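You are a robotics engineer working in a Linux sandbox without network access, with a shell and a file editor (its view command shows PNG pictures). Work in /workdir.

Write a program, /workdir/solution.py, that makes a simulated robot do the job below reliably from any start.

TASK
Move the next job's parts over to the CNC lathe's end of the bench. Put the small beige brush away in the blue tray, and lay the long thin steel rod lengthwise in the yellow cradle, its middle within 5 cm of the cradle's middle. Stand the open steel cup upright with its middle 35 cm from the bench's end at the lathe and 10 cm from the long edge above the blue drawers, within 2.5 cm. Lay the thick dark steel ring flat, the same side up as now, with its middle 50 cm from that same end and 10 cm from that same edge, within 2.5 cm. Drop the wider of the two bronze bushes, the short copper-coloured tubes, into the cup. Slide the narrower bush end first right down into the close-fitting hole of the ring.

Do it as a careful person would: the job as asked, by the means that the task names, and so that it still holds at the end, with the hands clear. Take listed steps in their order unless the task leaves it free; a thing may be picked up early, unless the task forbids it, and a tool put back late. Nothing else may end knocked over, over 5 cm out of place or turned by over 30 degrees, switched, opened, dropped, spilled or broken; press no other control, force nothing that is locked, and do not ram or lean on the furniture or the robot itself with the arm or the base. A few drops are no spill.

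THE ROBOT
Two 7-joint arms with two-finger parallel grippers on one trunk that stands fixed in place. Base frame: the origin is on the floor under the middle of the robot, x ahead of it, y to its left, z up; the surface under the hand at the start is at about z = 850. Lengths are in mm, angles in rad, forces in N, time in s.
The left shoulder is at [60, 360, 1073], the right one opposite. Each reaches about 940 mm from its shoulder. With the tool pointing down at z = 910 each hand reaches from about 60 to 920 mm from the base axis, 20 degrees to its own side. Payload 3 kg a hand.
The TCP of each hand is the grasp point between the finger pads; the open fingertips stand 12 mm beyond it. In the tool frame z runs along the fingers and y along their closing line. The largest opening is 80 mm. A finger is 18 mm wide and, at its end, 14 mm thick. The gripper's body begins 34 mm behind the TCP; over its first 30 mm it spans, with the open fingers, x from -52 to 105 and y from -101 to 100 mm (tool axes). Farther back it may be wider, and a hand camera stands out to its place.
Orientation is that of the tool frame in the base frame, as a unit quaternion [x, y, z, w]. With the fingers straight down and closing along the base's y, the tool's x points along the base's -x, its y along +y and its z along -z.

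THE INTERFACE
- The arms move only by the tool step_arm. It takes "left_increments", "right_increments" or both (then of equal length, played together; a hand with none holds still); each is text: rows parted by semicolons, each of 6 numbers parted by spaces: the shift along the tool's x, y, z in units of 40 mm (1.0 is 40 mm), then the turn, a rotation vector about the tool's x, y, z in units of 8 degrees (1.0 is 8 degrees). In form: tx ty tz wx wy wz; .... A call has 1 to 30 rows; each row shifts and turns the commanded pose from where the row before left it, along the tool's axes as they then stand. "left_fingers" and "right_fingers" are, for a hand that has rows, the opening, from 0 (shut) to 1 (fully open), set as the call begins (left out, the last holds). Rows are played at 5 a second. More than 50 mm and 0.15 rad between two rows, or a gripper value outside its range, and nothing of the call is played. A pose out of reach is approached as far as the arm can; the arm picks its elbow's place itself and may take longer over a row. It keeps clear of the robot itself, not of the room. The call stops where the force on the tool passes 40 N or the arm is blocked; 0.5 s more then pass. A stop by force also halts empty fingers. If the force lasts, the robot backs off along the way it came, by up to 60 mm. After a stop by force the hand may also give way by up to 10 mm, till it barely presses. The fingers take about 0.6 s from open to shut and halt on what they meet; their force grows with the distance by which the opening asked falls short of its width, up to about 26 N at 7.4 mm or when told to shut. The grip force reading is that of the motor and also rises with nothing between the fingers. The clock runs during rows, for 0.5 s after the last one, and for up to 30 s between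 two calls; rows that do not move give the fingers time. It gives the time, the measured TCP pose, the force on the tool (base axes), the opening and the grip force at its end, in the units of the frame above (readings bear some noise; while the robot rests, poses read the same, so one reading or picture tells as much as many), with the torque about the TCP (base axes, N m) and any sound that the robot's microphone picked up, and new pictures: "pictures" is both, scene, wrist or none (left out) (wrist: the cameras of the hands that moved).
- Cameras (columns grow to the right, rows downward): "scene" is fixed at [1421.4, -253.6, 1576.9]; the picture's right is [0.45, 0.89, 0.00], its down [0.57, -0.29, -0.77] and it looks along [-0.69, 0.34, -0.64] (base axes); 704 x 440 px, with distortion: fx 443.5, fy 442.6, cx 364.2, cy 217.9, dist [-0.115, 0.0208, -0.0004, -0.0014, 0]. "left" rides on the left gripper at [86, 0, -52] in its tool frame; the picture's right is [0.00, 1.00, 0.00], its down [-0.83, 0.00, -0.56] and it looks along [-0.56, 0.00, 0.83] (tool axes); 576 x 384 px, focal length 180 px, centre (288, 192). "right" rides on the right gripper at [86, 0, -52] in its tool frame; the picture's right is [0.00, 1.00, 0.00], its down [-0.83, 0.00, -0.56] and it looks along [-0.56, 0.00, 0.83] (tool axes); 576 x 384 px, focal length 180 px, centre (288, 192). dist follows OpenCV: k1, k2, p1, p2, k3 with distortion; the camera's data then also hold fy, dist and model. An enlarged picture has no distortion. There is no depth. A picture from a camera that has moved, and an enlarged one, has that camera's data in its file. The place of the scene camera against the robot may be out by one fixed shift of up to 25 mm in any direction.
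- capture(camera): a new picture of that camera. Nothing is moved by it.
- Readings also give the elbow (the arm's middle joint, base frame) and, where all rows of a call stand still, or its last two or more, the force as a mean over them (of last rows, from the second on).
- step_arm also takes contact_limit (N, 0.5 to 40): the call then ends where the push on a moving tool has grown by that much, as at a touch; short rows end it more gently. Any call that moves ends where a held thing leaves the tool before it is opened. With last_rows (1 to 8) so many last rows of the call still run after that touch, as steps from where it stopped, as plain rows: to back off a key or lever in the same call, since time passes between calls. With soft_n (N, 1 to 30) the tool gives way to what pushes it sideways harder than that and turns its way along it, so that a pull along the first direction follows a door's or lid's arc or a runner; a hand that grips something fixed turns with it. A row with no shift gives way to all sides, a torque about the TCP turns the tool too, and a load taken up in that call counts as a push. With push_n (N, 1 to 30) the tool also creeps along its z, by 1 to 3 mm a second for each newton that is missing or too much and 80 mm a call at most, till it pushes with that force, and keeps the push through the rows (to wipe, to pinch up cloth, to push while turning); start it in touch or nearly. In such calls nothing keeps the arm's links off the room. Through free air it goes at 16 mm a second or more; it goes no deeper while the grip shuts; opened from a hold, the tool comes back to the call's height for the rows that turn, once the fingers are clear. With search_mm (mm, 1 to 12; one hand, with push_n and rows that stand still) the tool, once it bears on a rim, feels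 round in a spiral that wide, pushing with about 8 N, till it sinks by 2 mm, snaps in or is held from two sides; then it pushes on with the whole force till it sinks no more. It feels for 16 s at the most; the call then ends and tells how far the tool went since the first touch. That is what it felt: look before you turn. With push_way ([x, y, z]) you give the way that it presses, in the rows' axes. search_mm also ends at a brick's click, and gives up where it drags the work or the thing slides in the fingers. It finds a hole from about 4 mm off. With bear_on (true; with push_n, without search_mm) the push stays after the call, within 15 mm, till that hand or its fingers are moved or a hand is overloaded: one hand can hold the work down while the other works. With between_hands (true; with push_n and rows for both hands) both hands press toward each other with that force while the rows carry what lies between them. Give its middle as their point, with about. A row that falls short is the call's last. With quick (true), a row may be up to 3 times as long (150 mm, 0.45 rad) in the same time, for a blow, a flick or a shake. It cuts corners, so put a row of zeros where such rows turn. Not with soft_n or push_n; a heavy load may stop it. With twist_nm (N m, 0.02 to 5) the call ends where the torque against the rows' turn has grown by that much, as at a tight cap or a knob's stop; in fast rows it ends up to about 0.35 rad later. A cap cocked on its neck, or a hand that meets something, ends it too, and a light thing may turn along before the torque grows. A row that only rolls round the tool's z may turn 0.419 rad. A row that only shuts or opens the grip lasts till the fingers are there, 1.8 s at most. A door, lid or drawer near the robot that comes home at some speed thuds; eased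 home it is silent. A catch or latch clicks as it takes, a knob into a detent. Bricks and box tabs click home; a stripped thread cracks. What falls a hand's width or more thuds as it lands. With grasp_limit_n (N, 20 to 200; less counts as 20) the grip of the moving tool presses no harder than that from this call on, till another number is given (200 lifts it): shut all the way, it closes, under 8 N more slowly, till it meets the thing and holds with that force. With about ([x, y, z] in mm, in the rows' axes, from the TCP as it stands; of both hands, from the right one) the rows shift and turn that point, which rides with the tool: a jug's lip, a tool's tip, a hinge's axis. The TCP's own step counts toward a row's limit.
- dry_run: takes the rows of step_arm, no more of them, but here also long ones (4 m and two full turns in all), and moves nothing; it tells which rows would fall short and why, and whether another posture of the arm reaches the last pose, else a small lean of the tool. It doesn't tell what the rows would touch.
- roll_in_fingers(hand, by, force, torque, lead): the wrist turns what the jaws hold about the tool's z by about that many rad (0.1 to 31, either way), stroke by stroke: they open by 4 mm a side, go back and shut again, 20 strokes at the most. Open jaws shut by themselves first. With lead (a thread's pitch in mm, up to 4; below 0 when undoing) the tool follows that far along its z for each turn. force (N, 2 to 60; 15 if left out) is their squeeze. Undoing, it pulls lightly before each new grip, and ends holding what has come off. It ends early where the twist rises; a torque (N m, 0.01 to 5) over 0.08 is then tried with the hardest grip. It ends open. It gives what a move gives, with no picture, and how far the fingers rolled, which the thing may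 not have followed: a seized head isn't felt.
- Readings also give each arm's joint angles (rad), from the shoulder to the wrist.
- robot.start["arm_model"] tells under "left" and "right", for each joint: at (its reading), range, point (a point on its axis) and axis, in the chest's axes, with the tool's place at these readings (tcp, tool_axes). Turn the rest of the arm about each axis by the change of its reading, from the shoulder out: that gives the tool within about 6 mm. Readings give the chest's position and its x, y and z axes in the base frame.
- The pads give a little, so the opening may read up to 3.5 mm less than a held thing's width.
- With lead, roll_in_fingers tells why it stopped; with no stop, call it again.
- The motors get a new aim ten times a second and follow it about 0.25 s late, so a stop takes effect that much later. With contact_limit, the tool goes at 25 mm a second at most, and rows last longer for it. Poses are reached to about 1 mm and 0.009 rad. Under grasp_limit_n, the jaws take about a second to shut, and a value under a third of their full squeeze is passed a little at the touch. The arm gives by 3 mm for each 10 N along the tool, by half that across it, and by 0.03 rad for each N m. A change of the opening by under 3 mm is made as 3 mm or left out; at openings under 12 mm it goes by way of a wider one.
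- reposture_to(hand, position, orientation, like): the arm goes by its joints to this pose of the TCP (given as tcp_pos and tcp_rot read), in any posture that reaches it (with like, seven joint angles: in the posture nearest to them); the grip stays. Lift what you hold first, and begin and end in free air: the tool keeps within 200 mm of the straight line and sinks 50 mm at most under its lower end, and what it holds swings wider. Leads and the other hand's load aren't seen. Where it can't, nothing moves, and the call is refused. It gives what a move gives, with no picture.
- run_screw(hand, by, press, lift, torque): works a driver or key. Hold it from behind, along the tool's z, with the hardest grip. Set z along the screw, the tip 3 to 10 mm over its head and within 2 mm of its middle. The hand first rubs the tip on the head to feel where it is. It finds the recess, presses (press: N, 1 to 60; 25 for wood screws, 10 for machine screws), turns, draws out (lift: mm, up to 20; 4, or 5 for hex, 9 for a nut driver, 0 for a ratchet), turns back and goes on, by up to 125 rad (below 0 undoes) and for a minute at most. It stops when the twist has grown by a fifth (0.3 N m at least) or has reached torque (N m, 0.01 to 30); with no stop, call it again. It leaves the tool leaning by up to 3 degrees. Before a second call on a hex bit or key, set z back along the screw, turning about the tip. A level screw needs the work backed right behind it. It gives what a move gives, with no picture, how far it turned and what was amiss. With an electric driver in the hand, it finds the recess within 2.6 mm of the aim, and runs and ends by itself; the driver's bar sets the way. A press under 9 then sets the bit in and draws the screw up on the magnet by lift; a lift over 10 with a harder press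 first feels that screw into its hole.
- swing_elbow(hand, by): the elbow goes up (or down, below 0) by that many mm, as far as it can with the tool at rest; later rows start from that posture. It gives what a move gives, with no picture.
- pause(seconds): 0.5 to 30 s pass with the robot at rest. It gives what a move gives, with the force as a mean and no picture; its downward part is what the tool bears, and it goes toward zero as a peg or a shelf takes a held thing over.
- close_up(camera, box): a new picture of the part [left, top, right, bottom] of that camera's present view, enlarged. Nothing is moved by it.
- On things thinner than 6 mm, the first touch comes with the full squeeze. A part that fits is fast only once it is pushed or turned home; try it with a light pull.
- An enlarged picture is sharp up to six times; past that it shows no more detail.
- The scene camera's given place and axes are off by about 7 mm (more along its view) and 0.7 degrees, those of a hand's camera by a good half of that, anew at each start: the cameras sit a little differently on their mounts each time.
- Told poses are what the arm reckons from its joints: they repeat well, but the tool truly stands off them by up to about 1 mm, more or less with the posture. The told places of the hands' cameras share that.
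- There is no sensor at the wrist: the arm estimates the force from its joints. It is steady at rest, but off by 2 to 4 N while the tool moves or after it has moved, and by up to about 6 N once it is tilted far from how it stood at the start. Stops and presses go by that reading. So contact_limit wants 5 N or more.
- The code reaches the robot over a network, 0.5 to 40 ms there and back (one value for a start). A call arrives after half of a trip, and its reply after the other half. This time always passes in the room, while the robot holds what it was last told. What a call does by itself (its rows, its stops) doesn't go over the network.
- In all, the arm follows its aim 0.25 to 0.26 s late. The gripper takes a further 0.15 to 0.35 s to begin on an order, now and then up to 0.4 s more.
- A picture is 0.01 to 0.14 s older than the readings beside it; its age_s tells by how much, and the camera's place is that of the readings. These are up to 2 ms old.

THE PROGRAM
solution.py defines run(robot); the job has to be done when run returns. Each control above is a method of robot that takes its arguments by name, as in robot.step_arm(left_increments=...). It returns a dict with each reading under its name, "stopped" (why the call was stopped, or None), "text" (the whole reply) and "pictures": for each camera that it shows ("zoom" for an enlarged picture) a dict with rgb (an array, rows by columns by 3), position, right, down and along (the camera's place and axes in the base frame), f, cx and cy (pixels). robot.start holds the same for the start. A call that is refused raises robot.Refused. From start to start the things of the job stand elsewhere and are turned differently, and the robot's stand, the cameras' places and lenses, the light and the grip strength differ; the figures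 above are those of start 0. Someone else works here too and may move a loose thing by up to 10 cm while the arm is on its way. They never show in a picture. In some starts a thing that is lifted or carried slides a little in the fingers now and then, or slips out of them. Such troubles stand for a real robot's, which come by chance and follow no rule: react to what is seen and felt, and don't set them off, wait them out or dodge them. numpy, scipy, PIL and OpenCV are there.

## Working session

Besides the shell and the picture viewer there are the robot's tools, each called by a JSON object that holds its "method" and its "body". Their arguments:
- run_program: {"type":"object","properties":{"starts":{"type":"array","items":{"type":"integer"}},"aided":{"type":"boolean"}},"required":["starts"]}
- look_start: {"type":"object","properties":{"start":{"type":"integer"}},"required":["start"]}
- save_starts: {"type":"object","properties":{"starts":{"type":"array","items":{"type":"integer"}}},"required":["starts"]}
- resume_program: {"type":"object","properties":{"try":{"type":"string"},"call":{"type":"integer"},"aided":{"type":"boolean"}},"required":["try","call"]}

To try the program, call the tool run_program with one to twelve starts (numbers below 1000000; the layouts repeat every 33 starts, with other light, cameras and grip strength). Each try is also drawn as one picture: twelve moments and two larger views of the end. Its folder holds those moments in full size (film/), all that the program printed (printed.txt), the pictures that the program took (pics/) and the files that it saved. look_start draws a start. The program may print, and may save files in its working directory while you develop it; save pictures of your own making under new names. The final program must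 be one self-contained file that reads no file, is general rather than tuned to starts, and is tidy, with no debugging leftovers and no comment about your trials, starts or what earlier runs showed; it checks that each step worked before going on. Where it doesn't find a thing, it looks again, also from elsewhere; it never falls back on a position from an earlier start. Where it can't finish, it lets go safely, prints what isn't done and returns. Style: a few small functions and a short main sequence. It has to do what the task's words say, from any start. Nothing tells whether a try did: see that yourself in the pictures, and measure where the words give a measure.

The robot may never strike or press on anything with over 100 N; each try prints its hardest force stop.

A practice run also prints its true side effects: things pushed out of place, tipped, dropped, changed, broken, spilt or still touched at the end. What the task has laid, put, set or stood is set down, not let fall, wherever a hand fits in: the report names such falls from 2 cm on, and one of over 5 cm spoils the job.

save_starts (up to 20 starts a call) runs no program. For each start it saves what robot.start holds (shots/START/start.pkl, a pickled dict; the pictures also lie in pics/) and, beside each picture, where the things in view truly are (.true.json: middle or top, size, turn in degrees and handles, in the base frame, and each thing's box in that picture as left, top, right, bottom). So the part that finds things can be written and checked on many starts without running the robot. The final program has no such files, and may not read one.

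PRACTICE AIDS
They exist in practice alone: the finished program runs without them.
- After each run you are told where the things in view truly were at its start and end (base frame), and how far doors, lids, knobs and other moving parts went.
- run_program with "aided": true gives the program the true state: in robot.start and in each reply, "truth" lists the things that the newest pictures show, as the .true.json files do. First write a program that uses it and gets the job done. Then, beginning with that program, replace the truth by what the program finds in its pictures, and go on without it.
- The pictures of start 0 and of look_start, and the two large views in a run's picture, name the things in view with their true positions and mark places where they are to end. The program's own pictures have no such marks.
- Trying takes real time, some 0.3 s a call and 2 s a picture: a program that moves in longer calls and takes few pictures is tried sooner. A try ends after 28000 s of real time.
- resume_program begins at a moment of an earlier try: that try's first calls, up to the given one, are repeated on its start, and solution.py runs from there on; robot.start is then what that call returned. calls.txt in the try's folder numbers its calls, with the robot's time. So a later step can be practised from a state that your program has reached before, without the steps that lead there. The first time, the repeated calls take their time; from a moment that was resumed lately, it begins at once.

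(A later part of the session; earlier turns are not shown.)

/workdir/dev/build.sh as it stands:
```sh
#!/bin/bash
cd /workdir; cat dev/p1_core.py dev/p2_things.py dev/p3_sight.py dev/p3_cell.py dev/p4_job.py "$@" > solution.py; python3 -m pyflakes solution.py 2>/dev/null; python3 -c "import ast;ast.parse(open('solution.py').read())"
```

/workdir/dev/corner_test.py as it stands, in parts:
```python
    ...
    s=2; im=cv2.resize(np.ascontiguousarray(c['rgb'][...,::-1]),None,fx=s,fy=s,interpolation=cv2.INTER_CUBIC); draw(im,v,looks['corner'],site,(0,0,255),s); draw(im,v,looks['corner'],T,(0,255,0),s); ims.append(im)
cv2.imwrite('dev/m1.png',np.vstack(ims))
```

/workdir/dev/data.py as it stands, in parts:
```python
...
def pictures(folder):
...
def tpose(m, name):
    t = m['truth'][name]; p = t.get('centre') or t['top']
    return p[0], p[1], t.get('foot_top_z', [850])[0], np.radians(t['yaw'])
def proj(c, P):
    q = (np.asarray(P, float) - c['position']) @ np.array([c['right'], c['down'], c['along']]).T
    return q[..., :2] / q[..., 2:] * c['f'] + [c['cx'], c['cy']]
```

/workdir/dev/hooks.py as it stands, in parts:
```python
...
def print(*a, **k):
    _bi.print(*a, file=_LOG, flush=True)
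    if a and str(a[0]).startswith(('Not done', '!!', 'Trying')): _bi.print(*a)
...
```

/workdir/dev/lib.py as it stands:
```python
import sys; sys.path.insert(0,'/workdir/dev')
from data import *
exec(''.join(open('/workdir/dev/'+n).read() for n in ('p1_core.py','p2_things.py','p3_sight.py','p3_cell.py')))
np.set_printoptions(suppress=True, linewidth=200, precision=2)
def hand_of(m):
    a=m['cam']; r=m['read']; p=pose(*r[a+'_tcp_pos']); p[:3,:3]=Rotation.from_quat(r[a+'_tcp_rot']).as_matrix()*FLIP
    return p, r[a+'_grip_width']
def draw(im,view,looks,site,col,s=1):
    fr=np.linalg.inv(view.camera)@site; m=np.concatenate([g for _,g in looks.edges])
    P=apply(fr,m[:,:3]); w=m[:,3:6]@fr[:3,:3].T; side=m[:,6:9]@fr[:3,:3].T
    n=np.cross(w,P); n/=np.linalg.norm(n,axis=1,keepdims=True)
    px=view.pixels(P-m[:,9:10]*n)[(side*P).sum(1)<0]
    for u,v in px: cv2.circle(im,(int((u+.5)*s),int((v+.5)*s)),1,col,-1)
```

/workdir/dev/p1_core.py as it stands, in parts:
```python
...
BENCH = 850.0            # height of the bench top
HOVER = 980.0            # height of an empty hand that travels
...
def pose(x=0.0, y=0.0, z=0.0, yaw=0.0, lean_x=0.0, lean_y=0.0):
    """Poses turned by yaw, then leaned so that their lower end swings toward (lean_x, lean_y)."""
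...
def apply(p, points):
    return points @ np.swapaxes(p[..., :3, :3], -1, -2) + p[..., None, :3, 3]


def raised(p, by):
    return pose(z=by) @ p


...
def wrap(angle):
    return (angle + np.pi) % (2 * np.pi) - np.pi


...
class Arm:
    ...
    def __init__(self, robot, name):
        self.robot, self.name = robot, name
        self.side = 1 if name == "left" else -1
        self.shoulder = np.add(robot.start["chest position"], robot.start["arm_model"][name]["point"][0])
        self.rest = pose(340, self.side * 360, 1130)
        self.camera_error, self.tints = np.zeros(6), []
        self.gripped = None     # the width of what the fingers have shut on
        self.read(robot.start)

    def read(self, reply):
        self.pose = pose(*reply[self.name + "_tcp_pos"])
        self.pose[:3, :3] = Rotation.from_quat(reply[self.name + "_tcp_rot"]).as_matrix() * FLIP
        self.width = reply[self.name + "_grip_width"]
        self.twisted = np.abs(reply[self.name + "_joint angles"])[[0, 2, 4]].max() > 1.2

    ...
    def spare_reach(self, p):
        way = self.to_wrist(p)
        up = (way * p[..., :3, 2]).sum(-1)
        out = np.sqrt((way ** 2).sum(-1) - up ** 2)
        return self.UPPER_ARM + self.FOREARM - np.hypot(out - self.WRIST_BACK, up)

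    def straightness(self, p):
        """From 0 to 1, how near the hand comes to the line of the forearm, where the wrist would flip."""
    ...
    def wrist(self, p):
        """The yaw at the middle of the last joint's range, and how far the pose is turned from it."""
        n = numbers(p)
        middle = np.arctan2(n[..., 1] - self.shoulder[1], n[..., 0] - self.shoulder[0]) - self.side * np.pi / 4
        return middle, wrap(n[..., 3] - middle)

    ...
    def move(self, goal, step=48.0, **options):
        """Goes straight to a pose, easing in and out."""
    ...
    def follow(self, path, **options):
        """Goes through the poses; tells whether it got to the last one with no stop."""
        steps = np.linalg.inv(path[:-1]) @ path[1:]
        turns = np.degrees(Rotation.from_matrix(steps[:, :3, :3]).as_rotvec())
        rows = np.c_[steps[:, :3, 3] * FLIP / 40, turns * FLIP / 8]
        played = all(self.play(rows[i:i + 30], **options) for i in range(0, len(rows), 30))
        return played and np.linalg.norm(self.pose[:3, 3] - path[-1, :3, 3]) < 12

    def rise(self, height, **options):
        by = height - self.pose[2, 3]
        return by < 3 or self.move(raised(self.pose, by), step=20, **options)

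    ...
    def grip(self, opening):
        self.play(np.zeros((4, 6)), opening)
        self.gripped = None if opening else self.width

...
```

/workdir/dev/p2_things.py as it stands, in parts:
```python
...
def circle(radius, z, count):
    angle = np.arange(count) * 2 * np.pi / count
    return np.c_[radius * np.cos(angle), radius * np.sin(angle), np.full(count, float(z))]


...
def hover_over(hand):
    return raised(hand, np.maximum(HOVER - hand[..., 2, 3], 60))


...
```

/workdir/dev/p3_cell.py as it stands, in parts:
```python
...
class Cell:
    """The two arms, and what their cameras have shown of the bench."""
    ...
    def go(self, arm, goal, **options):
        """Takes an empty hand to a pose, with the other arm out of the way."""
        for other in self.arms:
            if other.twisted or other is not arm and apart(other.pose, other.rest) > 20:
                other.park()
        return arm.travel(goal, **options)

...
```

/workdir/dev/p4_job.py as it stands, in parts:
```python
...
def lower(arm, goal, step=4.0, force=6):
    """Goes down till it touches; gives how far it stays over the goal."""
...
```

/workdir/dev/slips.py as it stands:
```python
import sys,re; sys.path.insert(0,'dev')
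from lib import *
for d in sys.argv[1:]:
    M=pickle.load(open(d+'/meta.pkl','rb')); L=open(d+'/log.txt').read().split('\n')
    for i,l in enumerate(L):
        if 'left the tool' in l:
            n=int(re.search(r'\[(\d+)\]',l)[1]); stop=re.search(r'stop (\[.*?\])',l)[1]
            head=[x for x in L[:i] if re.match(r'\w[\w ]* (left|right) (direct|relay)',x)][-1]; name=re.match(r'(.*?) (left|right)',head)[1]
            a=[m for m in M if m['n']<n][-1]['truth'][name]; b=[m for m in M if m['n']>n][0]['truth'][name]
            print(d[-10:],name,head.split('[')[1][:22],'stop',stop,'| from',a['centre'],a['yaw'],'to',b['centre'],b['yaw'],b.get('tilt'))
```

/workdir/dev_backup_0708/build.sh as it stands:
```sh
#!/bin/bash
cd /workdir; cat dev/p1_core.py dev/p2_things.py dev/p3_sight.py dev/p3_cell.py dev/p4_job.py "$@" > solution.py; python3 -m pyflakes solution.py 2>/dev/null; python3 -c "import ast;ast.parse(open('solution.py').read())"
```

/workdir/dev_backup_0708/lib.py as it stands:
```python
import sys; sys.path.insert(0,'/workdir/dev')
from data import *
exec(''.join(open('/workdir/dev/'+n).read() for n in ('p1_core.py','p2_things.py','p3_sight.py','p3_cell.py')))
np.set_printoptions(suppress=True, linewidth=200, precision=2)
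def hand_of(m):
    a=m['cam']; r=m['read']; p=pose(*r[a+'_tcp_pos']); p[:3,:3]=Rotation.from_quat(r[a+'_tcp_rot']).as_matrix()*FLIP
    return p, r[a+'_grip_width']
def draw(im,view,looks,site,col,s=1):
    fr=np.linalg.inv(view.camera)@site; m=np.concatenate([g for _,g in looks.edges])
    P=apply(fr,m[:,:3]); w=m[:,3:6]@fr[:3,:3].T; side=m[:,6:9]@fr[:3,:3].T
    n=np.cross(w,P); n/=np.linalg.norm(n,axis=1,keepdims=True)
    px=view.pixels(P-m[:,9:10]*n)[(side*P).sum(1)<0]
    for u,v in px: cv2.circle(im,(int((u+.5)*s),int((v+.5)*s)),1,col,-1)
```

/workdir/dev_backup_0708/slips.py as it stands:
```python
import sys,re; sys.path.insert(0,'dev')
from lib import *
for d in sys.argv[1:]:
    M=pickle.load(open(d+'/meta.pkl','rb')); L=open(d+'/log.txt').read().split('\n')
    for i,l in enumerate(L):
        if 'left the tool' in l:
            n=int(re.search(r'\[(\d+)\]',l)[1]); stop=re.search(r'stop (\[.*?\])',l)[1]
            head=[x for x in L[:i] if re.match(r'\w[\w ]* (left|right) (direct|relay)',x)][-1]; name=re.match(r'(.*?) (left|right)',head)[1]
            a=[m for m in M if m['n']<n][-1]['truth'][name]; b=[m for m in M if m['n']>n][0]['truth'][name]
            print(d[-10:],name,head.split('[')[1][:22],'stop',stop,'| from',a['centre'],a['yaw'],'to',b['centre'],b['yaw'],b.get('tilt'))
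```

```bash
cd /workdir; export OMP_NUM_THREADS=1 OPENBLAS_NUM_THREADS=1; python3 dev/slips.py runs/019_* runs/02[0124567]_* 2>&1 | cut -c1-190 | sort -k2,2 -s; ls runs | cut -c1-3 | uniq -c | tail -16
```

```text
                  ~~~~^^^^^^^^^^^^^^^^^^^^
  File "/workdir/dev/slips.py", line 4, in <module>
Traceback (most recent call last):
FileNotFoundError: [Errno 2] No such file or directory: 'runs/020_start75/meta.pkl'
19_start75 brush  785.69 -192.95  888.5 stop [590.1, 63.0, 903.4] | from [790.0, -200.0, 877.0] 0.0 to [595.0, 48.0, 867.0] 94.0 0
19_start99 brush  823.48 -144.41  888.4 stop [651.5, -73.3, 904.9] | from [840.0, -150.0, 877.0] 0.0 to [689.0, -83.0, 867.0] 5.0 0
19_start75 cup 564.74 -92.38 890.5    stop [564.6, -92.4, 930.9] | from [565.0, -93.0, 880.0] 168.0 to [564.0, -93.0, 880.0] 167.0 0
19_start78 cup  608.81 -103.49  890.5 stop [609.9, -103.6, 931.1] | from [609.0, -104.0, 880.0] -171.0 to [609.0, -104.0, 880.0] -170.0 0
19_start75 narrow bush 651.79  19.96 880.     stop [651.3, 19.6, 904.8] | from [652.0, 20.0, 867.0] 42.0 to [652.0, 20.0, 867.0] 42.0 0
19_start75 narrow bush 651.79  19.96 880.     stop [651.5, 19.9, 905.9] | from [652.0, 20.0, 867.0] 42.0 to [652.0, 20.0, 867.0] 42.0 0
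19_start75 narrow bush 651.48  19.67 880.     stop [621.3, 0.1, 904.6] | from [652.0, 20.0, 867.0] 42.0 to [639.0, 8.0, 867.0] 33.0 0
19_start75 narrow bush 652.05  20.42 880.     stop [651.6, 20.0, 904.6] | from [606.0, -55.0, 928.0] 0.0 to [651.0, 18.0, 867.0] 40.0 0
19_start75 narrow bush 651.94  19.01 880.     stop [595.4, -22.9, 926.2] | from [653.0, 19.0, 867.0] 41.0 to [611.0, -5.0, 867.0] 12.0 0
19_start75 narrow bush 610.63  -4.8  880.     stop [597.6, -7.9, 909.3] | from [611.0, -5.0, 867.0] 12.0 to [609.0, -5.0, 867.0] 4.0 0
19_start75 narrow bush 650.47  20.27 880.     stop [650.0, 20.3, 904.9] | from [651.0, 20.0, 867.0] 20.0 to [650.0, 18.0, 867.0] 15.0 0
19_start76 narrow bush 579.22 149.45 880.     stop [618.2, -38.6, 905.6] | from [579.0, 151.0, 867.0] 0.0 to [619.0, -10.0, 867.0] -26.0 0
19_start76 narrow bush 619.77 -10.62 880.     stop [619.5, -11.1, 904.9] | from [619.0, -10.0, 867.0] -26.0 to [619.0, -9.0, 867.0] -30.0 0
19_start76 ring 560.17  90.54 869.5    stop [560.3, 90.9, 928.4] | from [583.0, 78.0, 862.0] 98.0 to [569.0, 82.0, 862.0] 97.0 0
19_start99 ring 736.72  68.22 869.5    stop [736.1, 66.8, 896.2] | from [750.0, 90.0, 862.0] -90.0 to [750.0, 89.0, 862.0] -89.0 0
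9_start100 rod 650.43 420.81 864.     stop [647.6, 405.9, 927.0] | from [634.0, 446.0, 957.0] 120.0 to [634.0, 442.0, 858.0] 120.0 0
19_start75 rod 583.49  58.96 864.     stop [582.4, 59.4, 945.0] | from [569.0, 83.0, 858.0] 120.0 to [580.0, 90.0, 858.0] 122.0 60
19_start76 rod 740.49 422.6  864.     stop [740.8, 422.3, 906.3] | from [714.0, 410.0, 858.0] -153.0 to [715.0, 409.0, 858.0] -153.0 0
19_start76 rod 742.34 421.68 864.     stop [742.3, 421.8, 937.0] | from [715.0, 409.0, 858.0] -153.0 to [716.0, 408.0, 858.0] -153.0 0
19_start76 wide bush 634.61 153.62 880.5    stop [635.1, 44.8, 905.9] | from [635.0, 156.0, 867.0] 5.0 to [638.0, 73.0, 867.0] -25.0 0
      8 012
      1 013
      4 014
      1 015
      6 016
      1 017
      8 018
      8 019
      1 020
      1 021
     12 022
      8 023
     10 024
     10 025
      4 026
     11 027
```

```bash
cd /workdir; export OMP_NUM_THREADS=1 OPENBLAS_NUM_THREADS=1; python3 dev/slips.py runs/019_* runs/022_* runs/024_* runs/025_* runs/027_* 2>&1 | cut -c1-190 > /tmp/sl.txt; grep brush /tmp/sl.txt; for n in brush rod cup ring wide narrow; do echo $n $(grep -c " $n " /tmp/sl.txt) tipped $(grep " $n " /tmp/sl.txt | grep -vc ' 0$'); done; grep -v brush /tmp/sl.txt | grep -v ' 0$'; for s in 178 181 183; do python3 - <<E
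import json
for l in open('runs/027_start$s/calls.txt').read().split('\n')[27:36 if $s!=183 else 0]: print(l[:160])
E
done
```

```text
19_start75 brush  785.69 -192.95  888.5 stop [590.1, 63.0, 903.4] | from [790.0, -200.0, 877.0] 0.0 to [595.0, 48.0, 867.0] 94.0 0
19_start99 brush  823.48 -144.41  888.4 stop [651.5, -73.3, 904.9] | from [840.0, -150.0, 877.0] 0.0 to [689.0, -83.0, 867.0] 5.0 0
2_start104 brush 598.29  53.11 878.25   stop [662.3, 103.4, 904.3] | from [611.0, 61.0, 867.0] 30.0 to [667.0, 99.0, 867.0] -5.0 0
2_start104 brush 653.26 100.71 878.25   stop [707.7, 108.2, 903.0] | from [667.0, 99.0, 867.0] -5.0 to [704.0, 99.0, 867.0] -31.0 0
5_start165 brush  837.19 -151.28  888.4 stop [807.2, -131.5, 913.3] | from [840.0, -150.0, 877.0] 0.0 to [831.0, -155.0, 877.0] 0.0 0
5_start165 brush  828.55 -154.63  888.4 stop [828.1, -155.8, 913.8] | from [831.0, -155.0, 877.0] 0.0 to [832.0, -154.0, 877.0] 5.0 0
5_start165 brush  829.83 -154.52  888.4 stop [651.1, -40.4, 904.1] | from [832.0, -154.0, 877.0] 5.0 to [658.0, -58.0, 867.0] 26.0 0
7_start178 brush  788.72 -246.99  888.5 stop [680.9, -248.7, 913.8] | from [790.0, -250.0, 877.0] 0.0 to [645.0, -228.0, 867.0] 68.0 180
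7_start179 brush 580.52 -87.76 878.25   stop [786.6, 70.5, 915.1] | from [593.0, -80.0, 867.0] 30.0 to [788.0, 63.0, 867.0] 2.0 0
7_start180 brush 618.69  32.47 878.42   stop [618.2, 32.3, 911.4] | from [612.0, 20.0, 867.0] 60.0 to [610.0, 31.0, 867.0] 75.0 0
7_start181 brush  790.52 -248.64  888.5 stop [786.9, -54.0, 939.5] | from [790.0, -250.0, 877.0] 0.0 to [766.0, -26.0, 868.0] 62.0 90
7_start183 brush 617.1   98.3  878.03   stop [711.6, 136.4, 919.2] | from [620.0, 99.0, 867.0] 45.0 to [673.0, 129.0, 868.0] 61.0 90
brush 12 tipped 3
rod 11 tipped 2
cup 5 tipped 0
ring 4 tipped 0
wide 5 tipped 0
narrow 15 tipped 0
19_start75 rod 583.49  58.96 864.     stop [582.4, 59.4, 945.0] | from [569.0, 83.0, 858.0] 120.0 to [580.0, 90.0, 858.0] 122.0 60
5_start171 rod 551.88 159.59 864.     stop [638.2, -203.1, 911.3] | from [571.0, 180.0, 957.0] 45.0 to [653.0, -166.0, 858.0] 87.0 60
28 62.0 s capture
29 63.8 s step_arm
30 66.6 s step_arm
31 68.5 s step_arm
32 69.8 s step_arm
33 74.0 s step_arm
34 75.8 s step_arm
35 77.9 s step_arm
36 78.0 s capture
28 61.2 s capture
29 63.3 s step_arm
30 66.1 s step_arm
31 67.8 s step_arm
32 69.1 s step_arm
33 75.6 s step_arm
34 77.0 s step_arm
35 78.5 s step_arm
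36 80.5 s step_arm
```

```bash
cd /workdir; export OMP_NUM_THREADS=1 OPENBLAS_NUM_THREADS=1; cat > dev/crop.py <<'E'
import sys; sys.path.insert(0,'/workdir/dev')
from lib import *
ims=[]
for arg in sys.argv[2:]:
    d,calls=arg.split(':'); calls=eval('['+calls+']')
    for f,c,m in pictures('runs/'+d):
        if m['n'] in calls:
            t=m['truth'][sys.argv[1]]; u,v=proj(c,t['centre'])
            im=cv2.warpAffine(np.ascontiguousarray(c['rgb'][...,::-1]),np.array([[2.2,0,160-2.2*u],[0,2.2,160-2.2*v]]),(320,320),flags=cv2.INTER_CUBIC)
            cv2.putText(im,'%s %d'%(d[-3:],m['n']),(4,14),0,.5,(0,255,0)); ims.append(im)
            if len(ims)%4==1: print(d,t)
while len(ims)%4: ims.append(ims[0]*0)
cv2.imwrite('dev/m1.png',np.vstack([np.hstack(ims[i:i+4]) for i in range(0,len(ims),4)]))
E
python3 dev/crop.py brush 027_start178:36,38,40,43 027_start181:37,43,47,49 027_start183:63,65,67,70
```

```text
027_start178 {'centre': [645.0, -228.0, 867.0], 'size': [95.0, 36.0, 34.0], 'yaw': 68.0, 'tilt': 180, 'foot_top_z': [850.0, 884.0]}
027_start181 {'centre': [766.0, -26.0, 868.0], 'size': [95.0, 36.0, 34.0], 'yaw': 62.0, 'tilt': 90, 'foot_top_z': [850.0, 886.0]}
027_start183 {'centre': [673.0, 129.0, 868.0], 'size': [95.0, 36.0, 34.0], 'yaw': 61.0, 'tilt': 90, 'foot_top_z': [850.0, 886.0]}
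```

View /workdir/dev/m1.png

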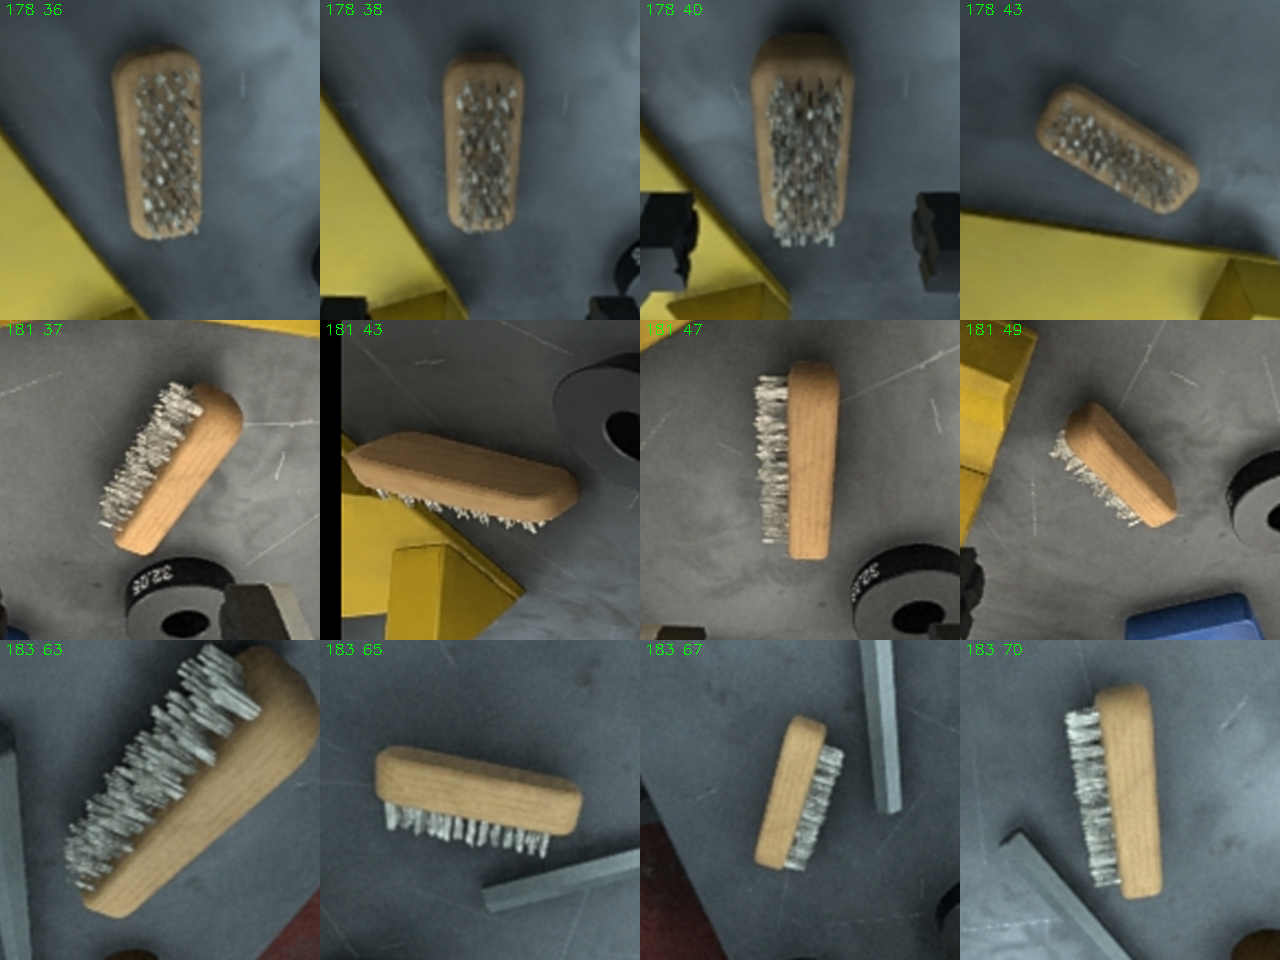

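```bash
cd /workdir; export OMP_NUM_THREADS=1 OPENBLAS_NUM_THREADS=1; cat > dev/crop2.py <<'E'
import sys; sys.path.insert(0,'/workdir/dev')
from lib import *
# rectified top views at a given height, in the brush's frame
ims=[]
for arg in sys.argv[1:]:
    d,n,z=arg.split(':')
    for f,c,m in pictures('runs/'+d):
        if m['n']==int(n):
            T=pose(*tpose(m,'brush')); xs,ys=np.meshgrid(np.arange(-60,60,.2),np.arange(35,-35,-.2))
            P=apply(T,np.c_[xs.ravel(),ys.ravel(),np.full(xs.size,float(z))]); px=(proj(c,P)-.5).astype(np.float32).reshape(*xs.shape,2)
            im=cv2.remap(np.ascontiguousarray(c['rgb'][...,::-1]),px,None,cv2.INTER_CUBIC)
            for x in range(-50,51,10):
                for y in range(-30,31,10): cv2.circle(im,(300+5*x,175-5*y),1,(0,255,0),-1)
            cam=apply(np.linalg.inv(T),np.array([c['position']]))[0]
            cv2.putText(im,'%s cam %s'%(arg[-12:],cam.round()),(4,14),0,.5,(0,255,0)); ims.append(im)
while len(ims)%2: ims.append(ims[0]*0)
cv2.imwrite('dev/m1.png',np.vstack([np.hstack(ims[i:i+2]) for i in range(0,len(ims),2)]))
E
python3 dev/crop2.py 027_start181:47:36 027_start181:37:36 027_start183:70:36 027_start183:63:36 027_start178:38:18 027_start178:38:34
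```

```text
(no output)
```

View /workdir/dev/m1.png

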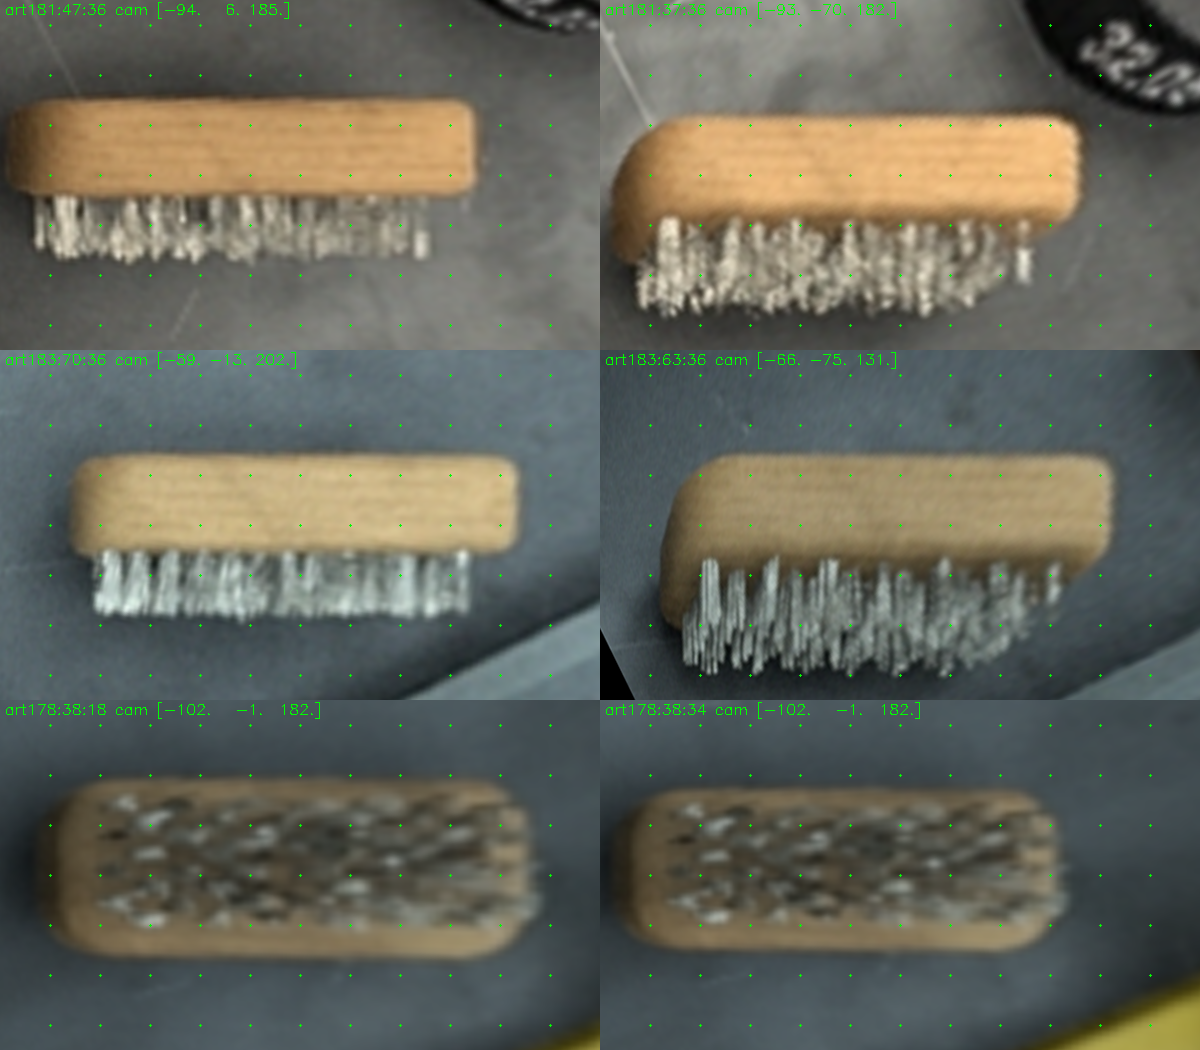

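```bash
cd /workdir; cat > dev/x_roll.py <<'E'

def truth(robot):
    for t in robot.capture(camera='scene')['truth']:
        if t['name'] == 'small hand brush':
            return t
def run(robot):
    cell = Cell(robot); arm = cell.right
    side = -1
    for k in range(3):
        t = truth(robot); print(t['centre'], t['yaw'], t['tilt'])
        if t['tilt'] == 0: break
        if k == 0: way = np.radians(t['yaw'] + (90 * side if t['tilt'] == 90 else 90))
        else: way = way + wrap(2 * (np.radians(t['yaw'] + 90) - way)) / 2
        F = pose(*t['centre'][:2], BENCH, way)      # x = rolling way
        turn = min((0, np.pi), key=lambda a: abs(arm.wrist(F @ pose(yaw=a))[1]))
        def hand(tip): return F @ pose(tip[0] - 9, 0, tip[1] + 12, turn)
        cell.go(arm, hover_over(hand((-24, 26))), opening=40)
        arm.move(raised(hand((-24, 26)), 30)); lower(arm, hand((-24, 26)))
        phi = np.radians(np.linspace(0, 75, 20))
        tips = np.c_[17 - 34 * np.cos(phi) + 26 * np.sin(phi), 34 * np.sin(phi) + 26 * np.cos(phi)]
        print(arm.follow(np.array([arm.pose, hand((-21, 26)), hand((-19, 26))] + [hand(p) for p in tips])))
        robot.capture(camera='right')
        arm.rise(HOVER)
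    t = truth(robot); print(t['centre'], t['yaw'], t['tilt'])
E
dev/build.sh dev/x_roll.py
```

```text
(no output)
```

{"method": "resume_program", "body": {"try": "027_start181", "call": 37, "aided": true}}

```text
start 181: the program ran to its end; ended at 119 s after 23 calls; force stops 0; side effects: swarf brush tipped; picture: runs/028_start181/film.png
truly, at the start (base frame, mm): small hand brush middle [790.0, -250.0, 877.0], turned 0.0 degrees; bush tray top [956.0, 160.0, 854.0], turned -133.0 degrees; long drift middle [557.0, 296.0, 858.0], turned 70.0 degrees; yellow cradle seat top [790.0, -250.0, 877.0], turned -90.0 degrees; steel housing middle [576.0, -65.0, 880.0], turned -129.0 degrees; bench front strip top [645.0, 50.0, 850.0], turned -90.0 degrees; ring gauge middle [745.0, 95.0, 862.0], turned 35.0 degrees; large bronze bush middle [757.0, 274.0, 867.0], turned -42.0 degrees; small bronze bush middle [646.0, 270.0, 867.0], turned 132.0 degrees; ring gauge bore top [745.0, 95.0, 850.0], turned 35.0 degrees; yellow cradle middle [790.0, -250.0, 881.0], turned -90.0 degrees; work light switch middle [610.0, -657.0, 1208.0], turned to 30.0 degrees (shut -30.0, open 30.0); lathe emergency stop middle [440.0, -645.0, 1205.0], slid to 0.0 (shut 0.0, open 7.0); turret index button middle [600.0, -662.0, 1078.0], slid to -0.0 (shut 0.0, open 4.0); spindle jog button middle [500.0, -662.0, 1078.0], slid to -0.0 (shut 0.0, open 4.0); speed dial middle [750.0, -657.0, 1208.0], turned to 0.0 degrees (shut -50.0, open 50.0)
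truly, at the end (base frame, mm): small hand brush middle [792.0, -39.0, 867.0], turned 62.0 degrees; bush tray top [956.0, 160.0, 854.0], turned -133.0 degrees; long drift middle [557.0, 296.0, 858.0], turned 70.0 degrees; yellow cradle seat top [790.0, -250.0, 877.0], turned -90.0 degrees; steel housing middle [576.0, -65.0, 880.0], turned -129.0 degrees; bench front strip top [645.0, 50.0, 850.0], turned -90.0 degrees; ring gauge middle [745.0, 95.0, 862.0], turned 35.0 degrees; large bronze bush middle [757.0, 274.0, 867.0], turned -42.0 degrees; small bronze bush middle [646.0, 270.0, 867.0], turned 132.0 degrees; ring gauge bore top [745.0, 95.0, 850.0], turned 35.0 degrees; yellow cradle middle [790.0, -250.0, 881.0], turned -90.0 degrees; blue bush tray middle [956.0, 160.0, 865.0], turned -133.0 degrees; right bench drawer middle [697.0, -267.0, 734.0], slid to 0.0 (shut 0.0, open 400.0); black cradle middle [1165.0, 190.0, 881.0], turned -90.0 degrees
truly, parts that move: work light switch turns from -30 (shut) to 30 (open) degrees: 30 at the start, 30 to 30 on the way, 30 at the end; lathe emergency stop slides from 0 (shut) to 7 (open) mm: 0 at the start, 0 to 0 on the way, 0 at the end; turret index button slides from 0 (shut) to 4 (open) mm: -0 at the start, -0 to -0 on the way, -0 at the end; spindle jog button slides from 0 (shut) to 4 (open) mm: -0 at the start, -0 to -0 on the way, -0 at the end; speed dial turns from -50 (shut) to 50 (open) degrees: 0 at the start, 0 to 0 on the way, 0 at the end; right bench drawer slides from 0 (shut) to 400 (open) mm: 0 at the start, 0 to 0 on the way, 0 at the end; chuck button slides from 0 (shut) to 4 (open) mm: -0 at the start, -0 to -0 on the way, -0 at the end; lube button slides from 0 (shut) to 4 (open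) mm: -0 at the start, -0 to -0 on the way, -0 at the end
[766.0, -26.0, 868.0] 62.0 90
True
[775.0, -31.0, 867.0] 62.0 77
True
[784.0, -35.0, 867.0] 62.0 77
True
[792.0, -39.0, 867.0] 62.0 77
```

{"method": "resume_program", "body": {"try": "027_start178", "call": 36, "aided": true}}

```text
start 178: the program ran to its end; ended at 118 s after 22 calls; force stops 0; side effects: swarf brush tipped; picture: runs/029_start178/film.png
truly, at the start (base frame, mm): small hand brush middle [790.0, -250.0, 877.0], turned 0.0 degrees; bush tray top [899.0, 81.0, 854.0], turned 9.0 degrees; long drift middle [634.0, 449.0, 858.0], turned 70.0 degrees; yellow cradle seat top [790.0, -250.0, 877.0], turned -90.0 degrees; steel housing middle [572.0, 27.0, 880.0], turned 5.0 degrees; bench front strip top [645.0, 50.0, 850.0], turned -90.0 degrees; ring gauge middle [562.0, -92.0, 862.0], turned 17.0 degrees; large bronze bush middle [679.0, -2.0, 867.0], turned 134.0 degrees; small bronze bush middle [543.0, 97.0, 867.0], turned 89.0 degrees; ring gauge bore top [562.0, -92.0, 850.0], turned 17.0 degrees; yellow cradle middle [790.0, -250.0, 881.0], turned -90.0 degrees; work light switch middle [610.0, -657.0, 1208.0], turned to 30.0 degrees (shut -30.0, open 30.0); turret index button middle [600.0, -662.0, 1078.0], slid to -0.0 (shut 0.0, open 4.0); chuck button middle [700.0, -662.0, 1078.0], slid to -0.0 (shut 0.0, open 4.0); speed dial middle [750.0, -657.0, 1208.0], turned to 0.0 degrees (shut -50.0, open 50.0); right bench drawer middle [697.0, -267.0, 734.0], slid to 0.0 (shut 0.0, open 400.0)
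truly, at the end (base frame, mm): small hand brush middle [629.0, -222.0, 867.0], turned 68.0 degrees; bush tray top [899.0, 81.0, 854.0], turned 9.0 degrees; long drift middle [634.0, 449.0, 858.0], turned 70.0 degrees; yellow cradle seat top [790.0, -250.0, 877.0], turned -90.0 degrees; steel housing middle [572.0, 27.0, 880.0], turned 5.0 degrees; bench front strip top [645.0, 50.0, 850.0], turned -90.0 degrees; ring gauge middle [562.0, -92.0, 862.0], turned 17.0 degrees; large bronze bush middle [679.0, -2.0, 867.0], turned 134.0 degrees; small bronze bush middle [543.0, 97.0, 867.0], turned 89.0 degrees; ring gauge bore top [562.0, -92.0, 850.0], turned 17.0 degrees; yellow cradle middle [790.0, -250.0, 881.0], turned -90.0 degrees; right bench drawer middle [697.0, -267.0, 734.0], slid to 0.0 (shut 0.0, open 400.0); blue bush tray middle [899.0, 81.0, 865.0], turned 9.0 degrees
truly, parts that move: work light switch turns from -30 (shut) to 30 (open) degrees: 30 at the start, 30 to 30 on the way, 30 at the end; turret index button slides from 0 (shut) to 4 (open) mm: -0 at the start, -0 to -0 on the way, -0 at the end; chuck button slides from 0 (shut) to 4 (open) mm: -0 at the start, -0 to -0 on the way, -0 at the end; speed dial turns from -50 (shut) to 50 (open) degrees: 0 at the start, 0 to 0 on the way, 0 at the end; right bench drawer slides from 0 (shut) to 400 (open) mm: 0 at the start, 0 to 0 on the way, 0 at the end; spindle jog button slides from 0 (shut) to 4 (open) mm: -0 at the start, -0 to -0 on the way, -0 at the end; lathe emergency stop slides from 0 (shut) to 7 (open) mm: 0 at the start, 0 to 0 on the way, 0 at the end; lube button slides from 0 (shut) to 4 (open) mm: -0 at the start, -0 to -0 on the way, -0 at the end
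[645.0, -228.0, 867.0] 68.0 180
True
[640.0, -226.0, 867.0] 68.0 180
True
[635.0, -224.0, 867.0] 68.0 180
True
[629.0, -222.0, 867.0] 68.0 180
```

```bash
cd /workdir; cat > dev/x_roll.py <<'E'

def truth(robot):
    for t in robot.capture(camera='scene')['truth']:
        if t['name'] == 'small hand brush':
            print(t['centre'], t['yaw'], t['tilt'])
            return t
def run(robot):
    cell = Cell(robot); arm = cell.right
    t = truth(robot)
    F = pose(*t['centre'][:2], BENCH, np.radians(t['yaw']))
    G = pose(26, 0, 17, 0, -np.pi / 4) @ pose(z=3.5)
    S = pose(26, 0, 73.5, 0, np.pi / 4) @ pose(z=3.5)
    best = []
    for end in (0, np.pi):
        d = np.pi if t['tilt'] == 180 else (-np.pi / 2 if end == 0 else np.pi / 2)
        A = F @ pose(yaw=end); B = A @ pose(26, 0, 0, d) @ pose(-26)
        H = np.array([A @ G, A @ S, B @ S, B @ G])
        print(arm.wrist(H)[1].round(2), arm.spare_reach(H).round(), arm.straightness(H).round(2))
        best.append((np.abs(arm.wrist(H)[1]).max() + 3 * (arm.spare_reach(H).min() < 10), H))
    H = min(best, key=lambda b: b[0])[1]
    def j(): print('   ', np.round(robot.pause(seconds=0.5)['right_joint angles'], 2), arm.pose[:3, 3].round(), arm.width)
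    for a, b in (H[:2], H[2:]):
        print(cell.go(arm, hover_over(a), opening=56)); arm.move(raised(a, 40)); print('gap', lower(arm, a, 6)); arm.grip(0); j()
        top = BENCH + 92
        arm.rise(top); print(arm.move(raised(b, top - b[2, 3]), step=10)); truth(robot)
        print('gap', lower(arm, raised(b, -4), 3)); j(); arm.grip(48); arm.rise(HOVER); truth(robot)
E
dev/build.sh dev/x_roll.py
```

```text
(no output)
```

{"method": "resume_program", "body": {"try": "027_start178", "call": 36, "aided": true}}

```text
start 178: the program ran to its end; ended at 146 s after 31 calls; force stops 0; side effects: swarf brush tipped; picture: runs/030_start178/film.png
truly, at the start (base frame, mm): small hand brush middle [790.0, -250.0, 877.0], turned 0.0 degrees; bush tray top [899.0, 81.0, 854.0], turned 9.0 degrees; long drift middle [634.0, 449.0, 858.0], turned 70.0 degrees; yellow cradle seat top [790.0, -250.0, 877.0], turned -90.0 degrees; steel housing middle [572.0, 27.0, 880.0], turned 5.0 degrees; bench front strip top [645.0, 50.0, 850.0], turned -90.0 degrees; ring gauge middle [562.0, -92.0, 862.0], turned 17.0 degrees; large bronze bush middle [679.0, -2.0, 867.0], turned 134.0 degrees; small bronze bush middle [543.0, 97.0, 867.0], turned 89.0 degrees; ring gauge bore top [562.0, -92.0, 850.0], turned 17.0 degrees; yellow cradle middle [790.0, -250.0, 881.0], turned -90.0 degrees; work light switch middle [610.0, -657.0, 1208.0], turned to 30.0 degrees (shut -30.0, open 30.0); turret index button middle [600.0, -662.0, 1078.0], slid to -0.0 (shut 0.0, open 4.0); chuck button middle [700.0, -662.0, 1078.0], slid to -0.0 (shut 0.0, open 4.0); speed dial middle [750.0, -657.0, 1208.0], turned to 0.0 degrees (shut -50.0, open 50.0); right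 bench drawer middle [697.0, -267.0, 734.0], slid to 0.0 (shut 0.0, open 400.0)
truly, at the end (base frame, mm): small hand brush middle [639.0, -228.0, 867.0], turned 69.0 degrees; bush tray top [899.0, 81.0, 854.0], turned 9.0 degrees; long drift middle [634.0, 449.0, 858.0], turned 70.0 degrees; yellow cradle seat top [790.0, -250.0, 877.0], turned -90.0 degrees; steel housing middle [572.0, 27.0, 880.0], turned 5.0 degrees; bench front strip top [645.0, 50.0, 850.0], turned -90.0 degrees; ring gauge middle [562.0, -92.0, 862.0], turned 17.0 degrees; large bronze bush middle [679.0, -2.0, 867.0], turned 134.0 degrees; small bronze bush middle [543.0, 97.0, 867.0], turned 89.0 degrees; ring gauge bore top [562.0, -92.0, 850.0], turned 17.0 degrees; yellow cradle middle [790.0, -250.0, 881.0], turned -90.0 degrees; right bench drawer middle [697.0, -267.0, 734.0], slid to 0.0 (shut 0.0, open 400.0); turret index button middle [600.0, -662.0, 1078.0], slid to -0.0 (shut 0.0, open 4.0); chuck button middle [700.0, -662.0, 1078.0], slid to -0.0 (shut 0.0, open 4.0); blue bush tray middle [899.0, 81.0, 865.0], turned 9.0 degrees; spindle jog button middle [500.0, -662.0, 1078.0], slid to -0.0 (shut 0.0, open 4.0)
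truly, parts that move: work light switch turns from -30 (shut) to 30 (open) degrees: 30 at the start, 30 to 30 on the way, 30 at the end; turret index button slides from 0 (shut) to 4 (open) mm: -0 at the start, -0 to -0 on the way, -0 at the end; chuck button slides from 0 (shut) to 4 (open) mm: -0 at the start, -0 to -0 on the way, -0 at the end; speed dial turns from -50 (shut) to 50 (open) degrees: 0 at the start, 0 to 0 on the way, 0 at the end; right bench drawer slides from 0 (shut) to 400 (open) mm: 0 at the start, 0 to 0 on the way, 0 at the end; cycle stop button slides from 0 (shut) to 4 (open) mm: -0 at the start, -0 to -0 on the way, -0 at the end; spindle jog button slides from 0 (shut) to 4 (open) mm: -0 at the start, -0 to -0 on the way, -0 at the end; lathe emergency stop slides from 0 (shut) to 7 (open) mm: 0 at the start, 0 to 0 on the way, 0 at the end
[645.0, -228.0, 867.0] 68.0 180
[ 0.14  0.15 -3.   -2.99] [ 80. 263.  79. 258.] [0.   0.47 0.   0.69]
[-2.92 -2.93  0.22  0.21] [278. 117. 284. 118.] [0.64 0.   0.41 0.  ]
True
gap 0.4251262658470978
    [ 0.09  0.39 -0.03  2.18  1.38  0.71  0.85] [ 634. -254.  870.] 35.2
False
[640.0, -228.0, 867.0] 70.0 180
gap 0.02512626584712052
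    [ 1.18  0.97 -1.06  1.63  0.16  1.42  2.06] [ 636. -250.  922.] 0.0
[640.0, -228.0, 867.0] 70.0 180
True
gap -0.274873734152834
    [ 0.5   0.3  -0.46  2.2   1.36  0.84 -2.18] [ 635. -255.  926.] 0.0
True
[640.0, -228.0, 867.0] 70.0 180
gap 33.4251262658471
    [ 0.98  0.82 -0.77  1.64 -0.08  1.38 -0.9 ] [ 636. -250.  899.] 0.0
[639.0, -228.0, 867.0] 69.0 180
```

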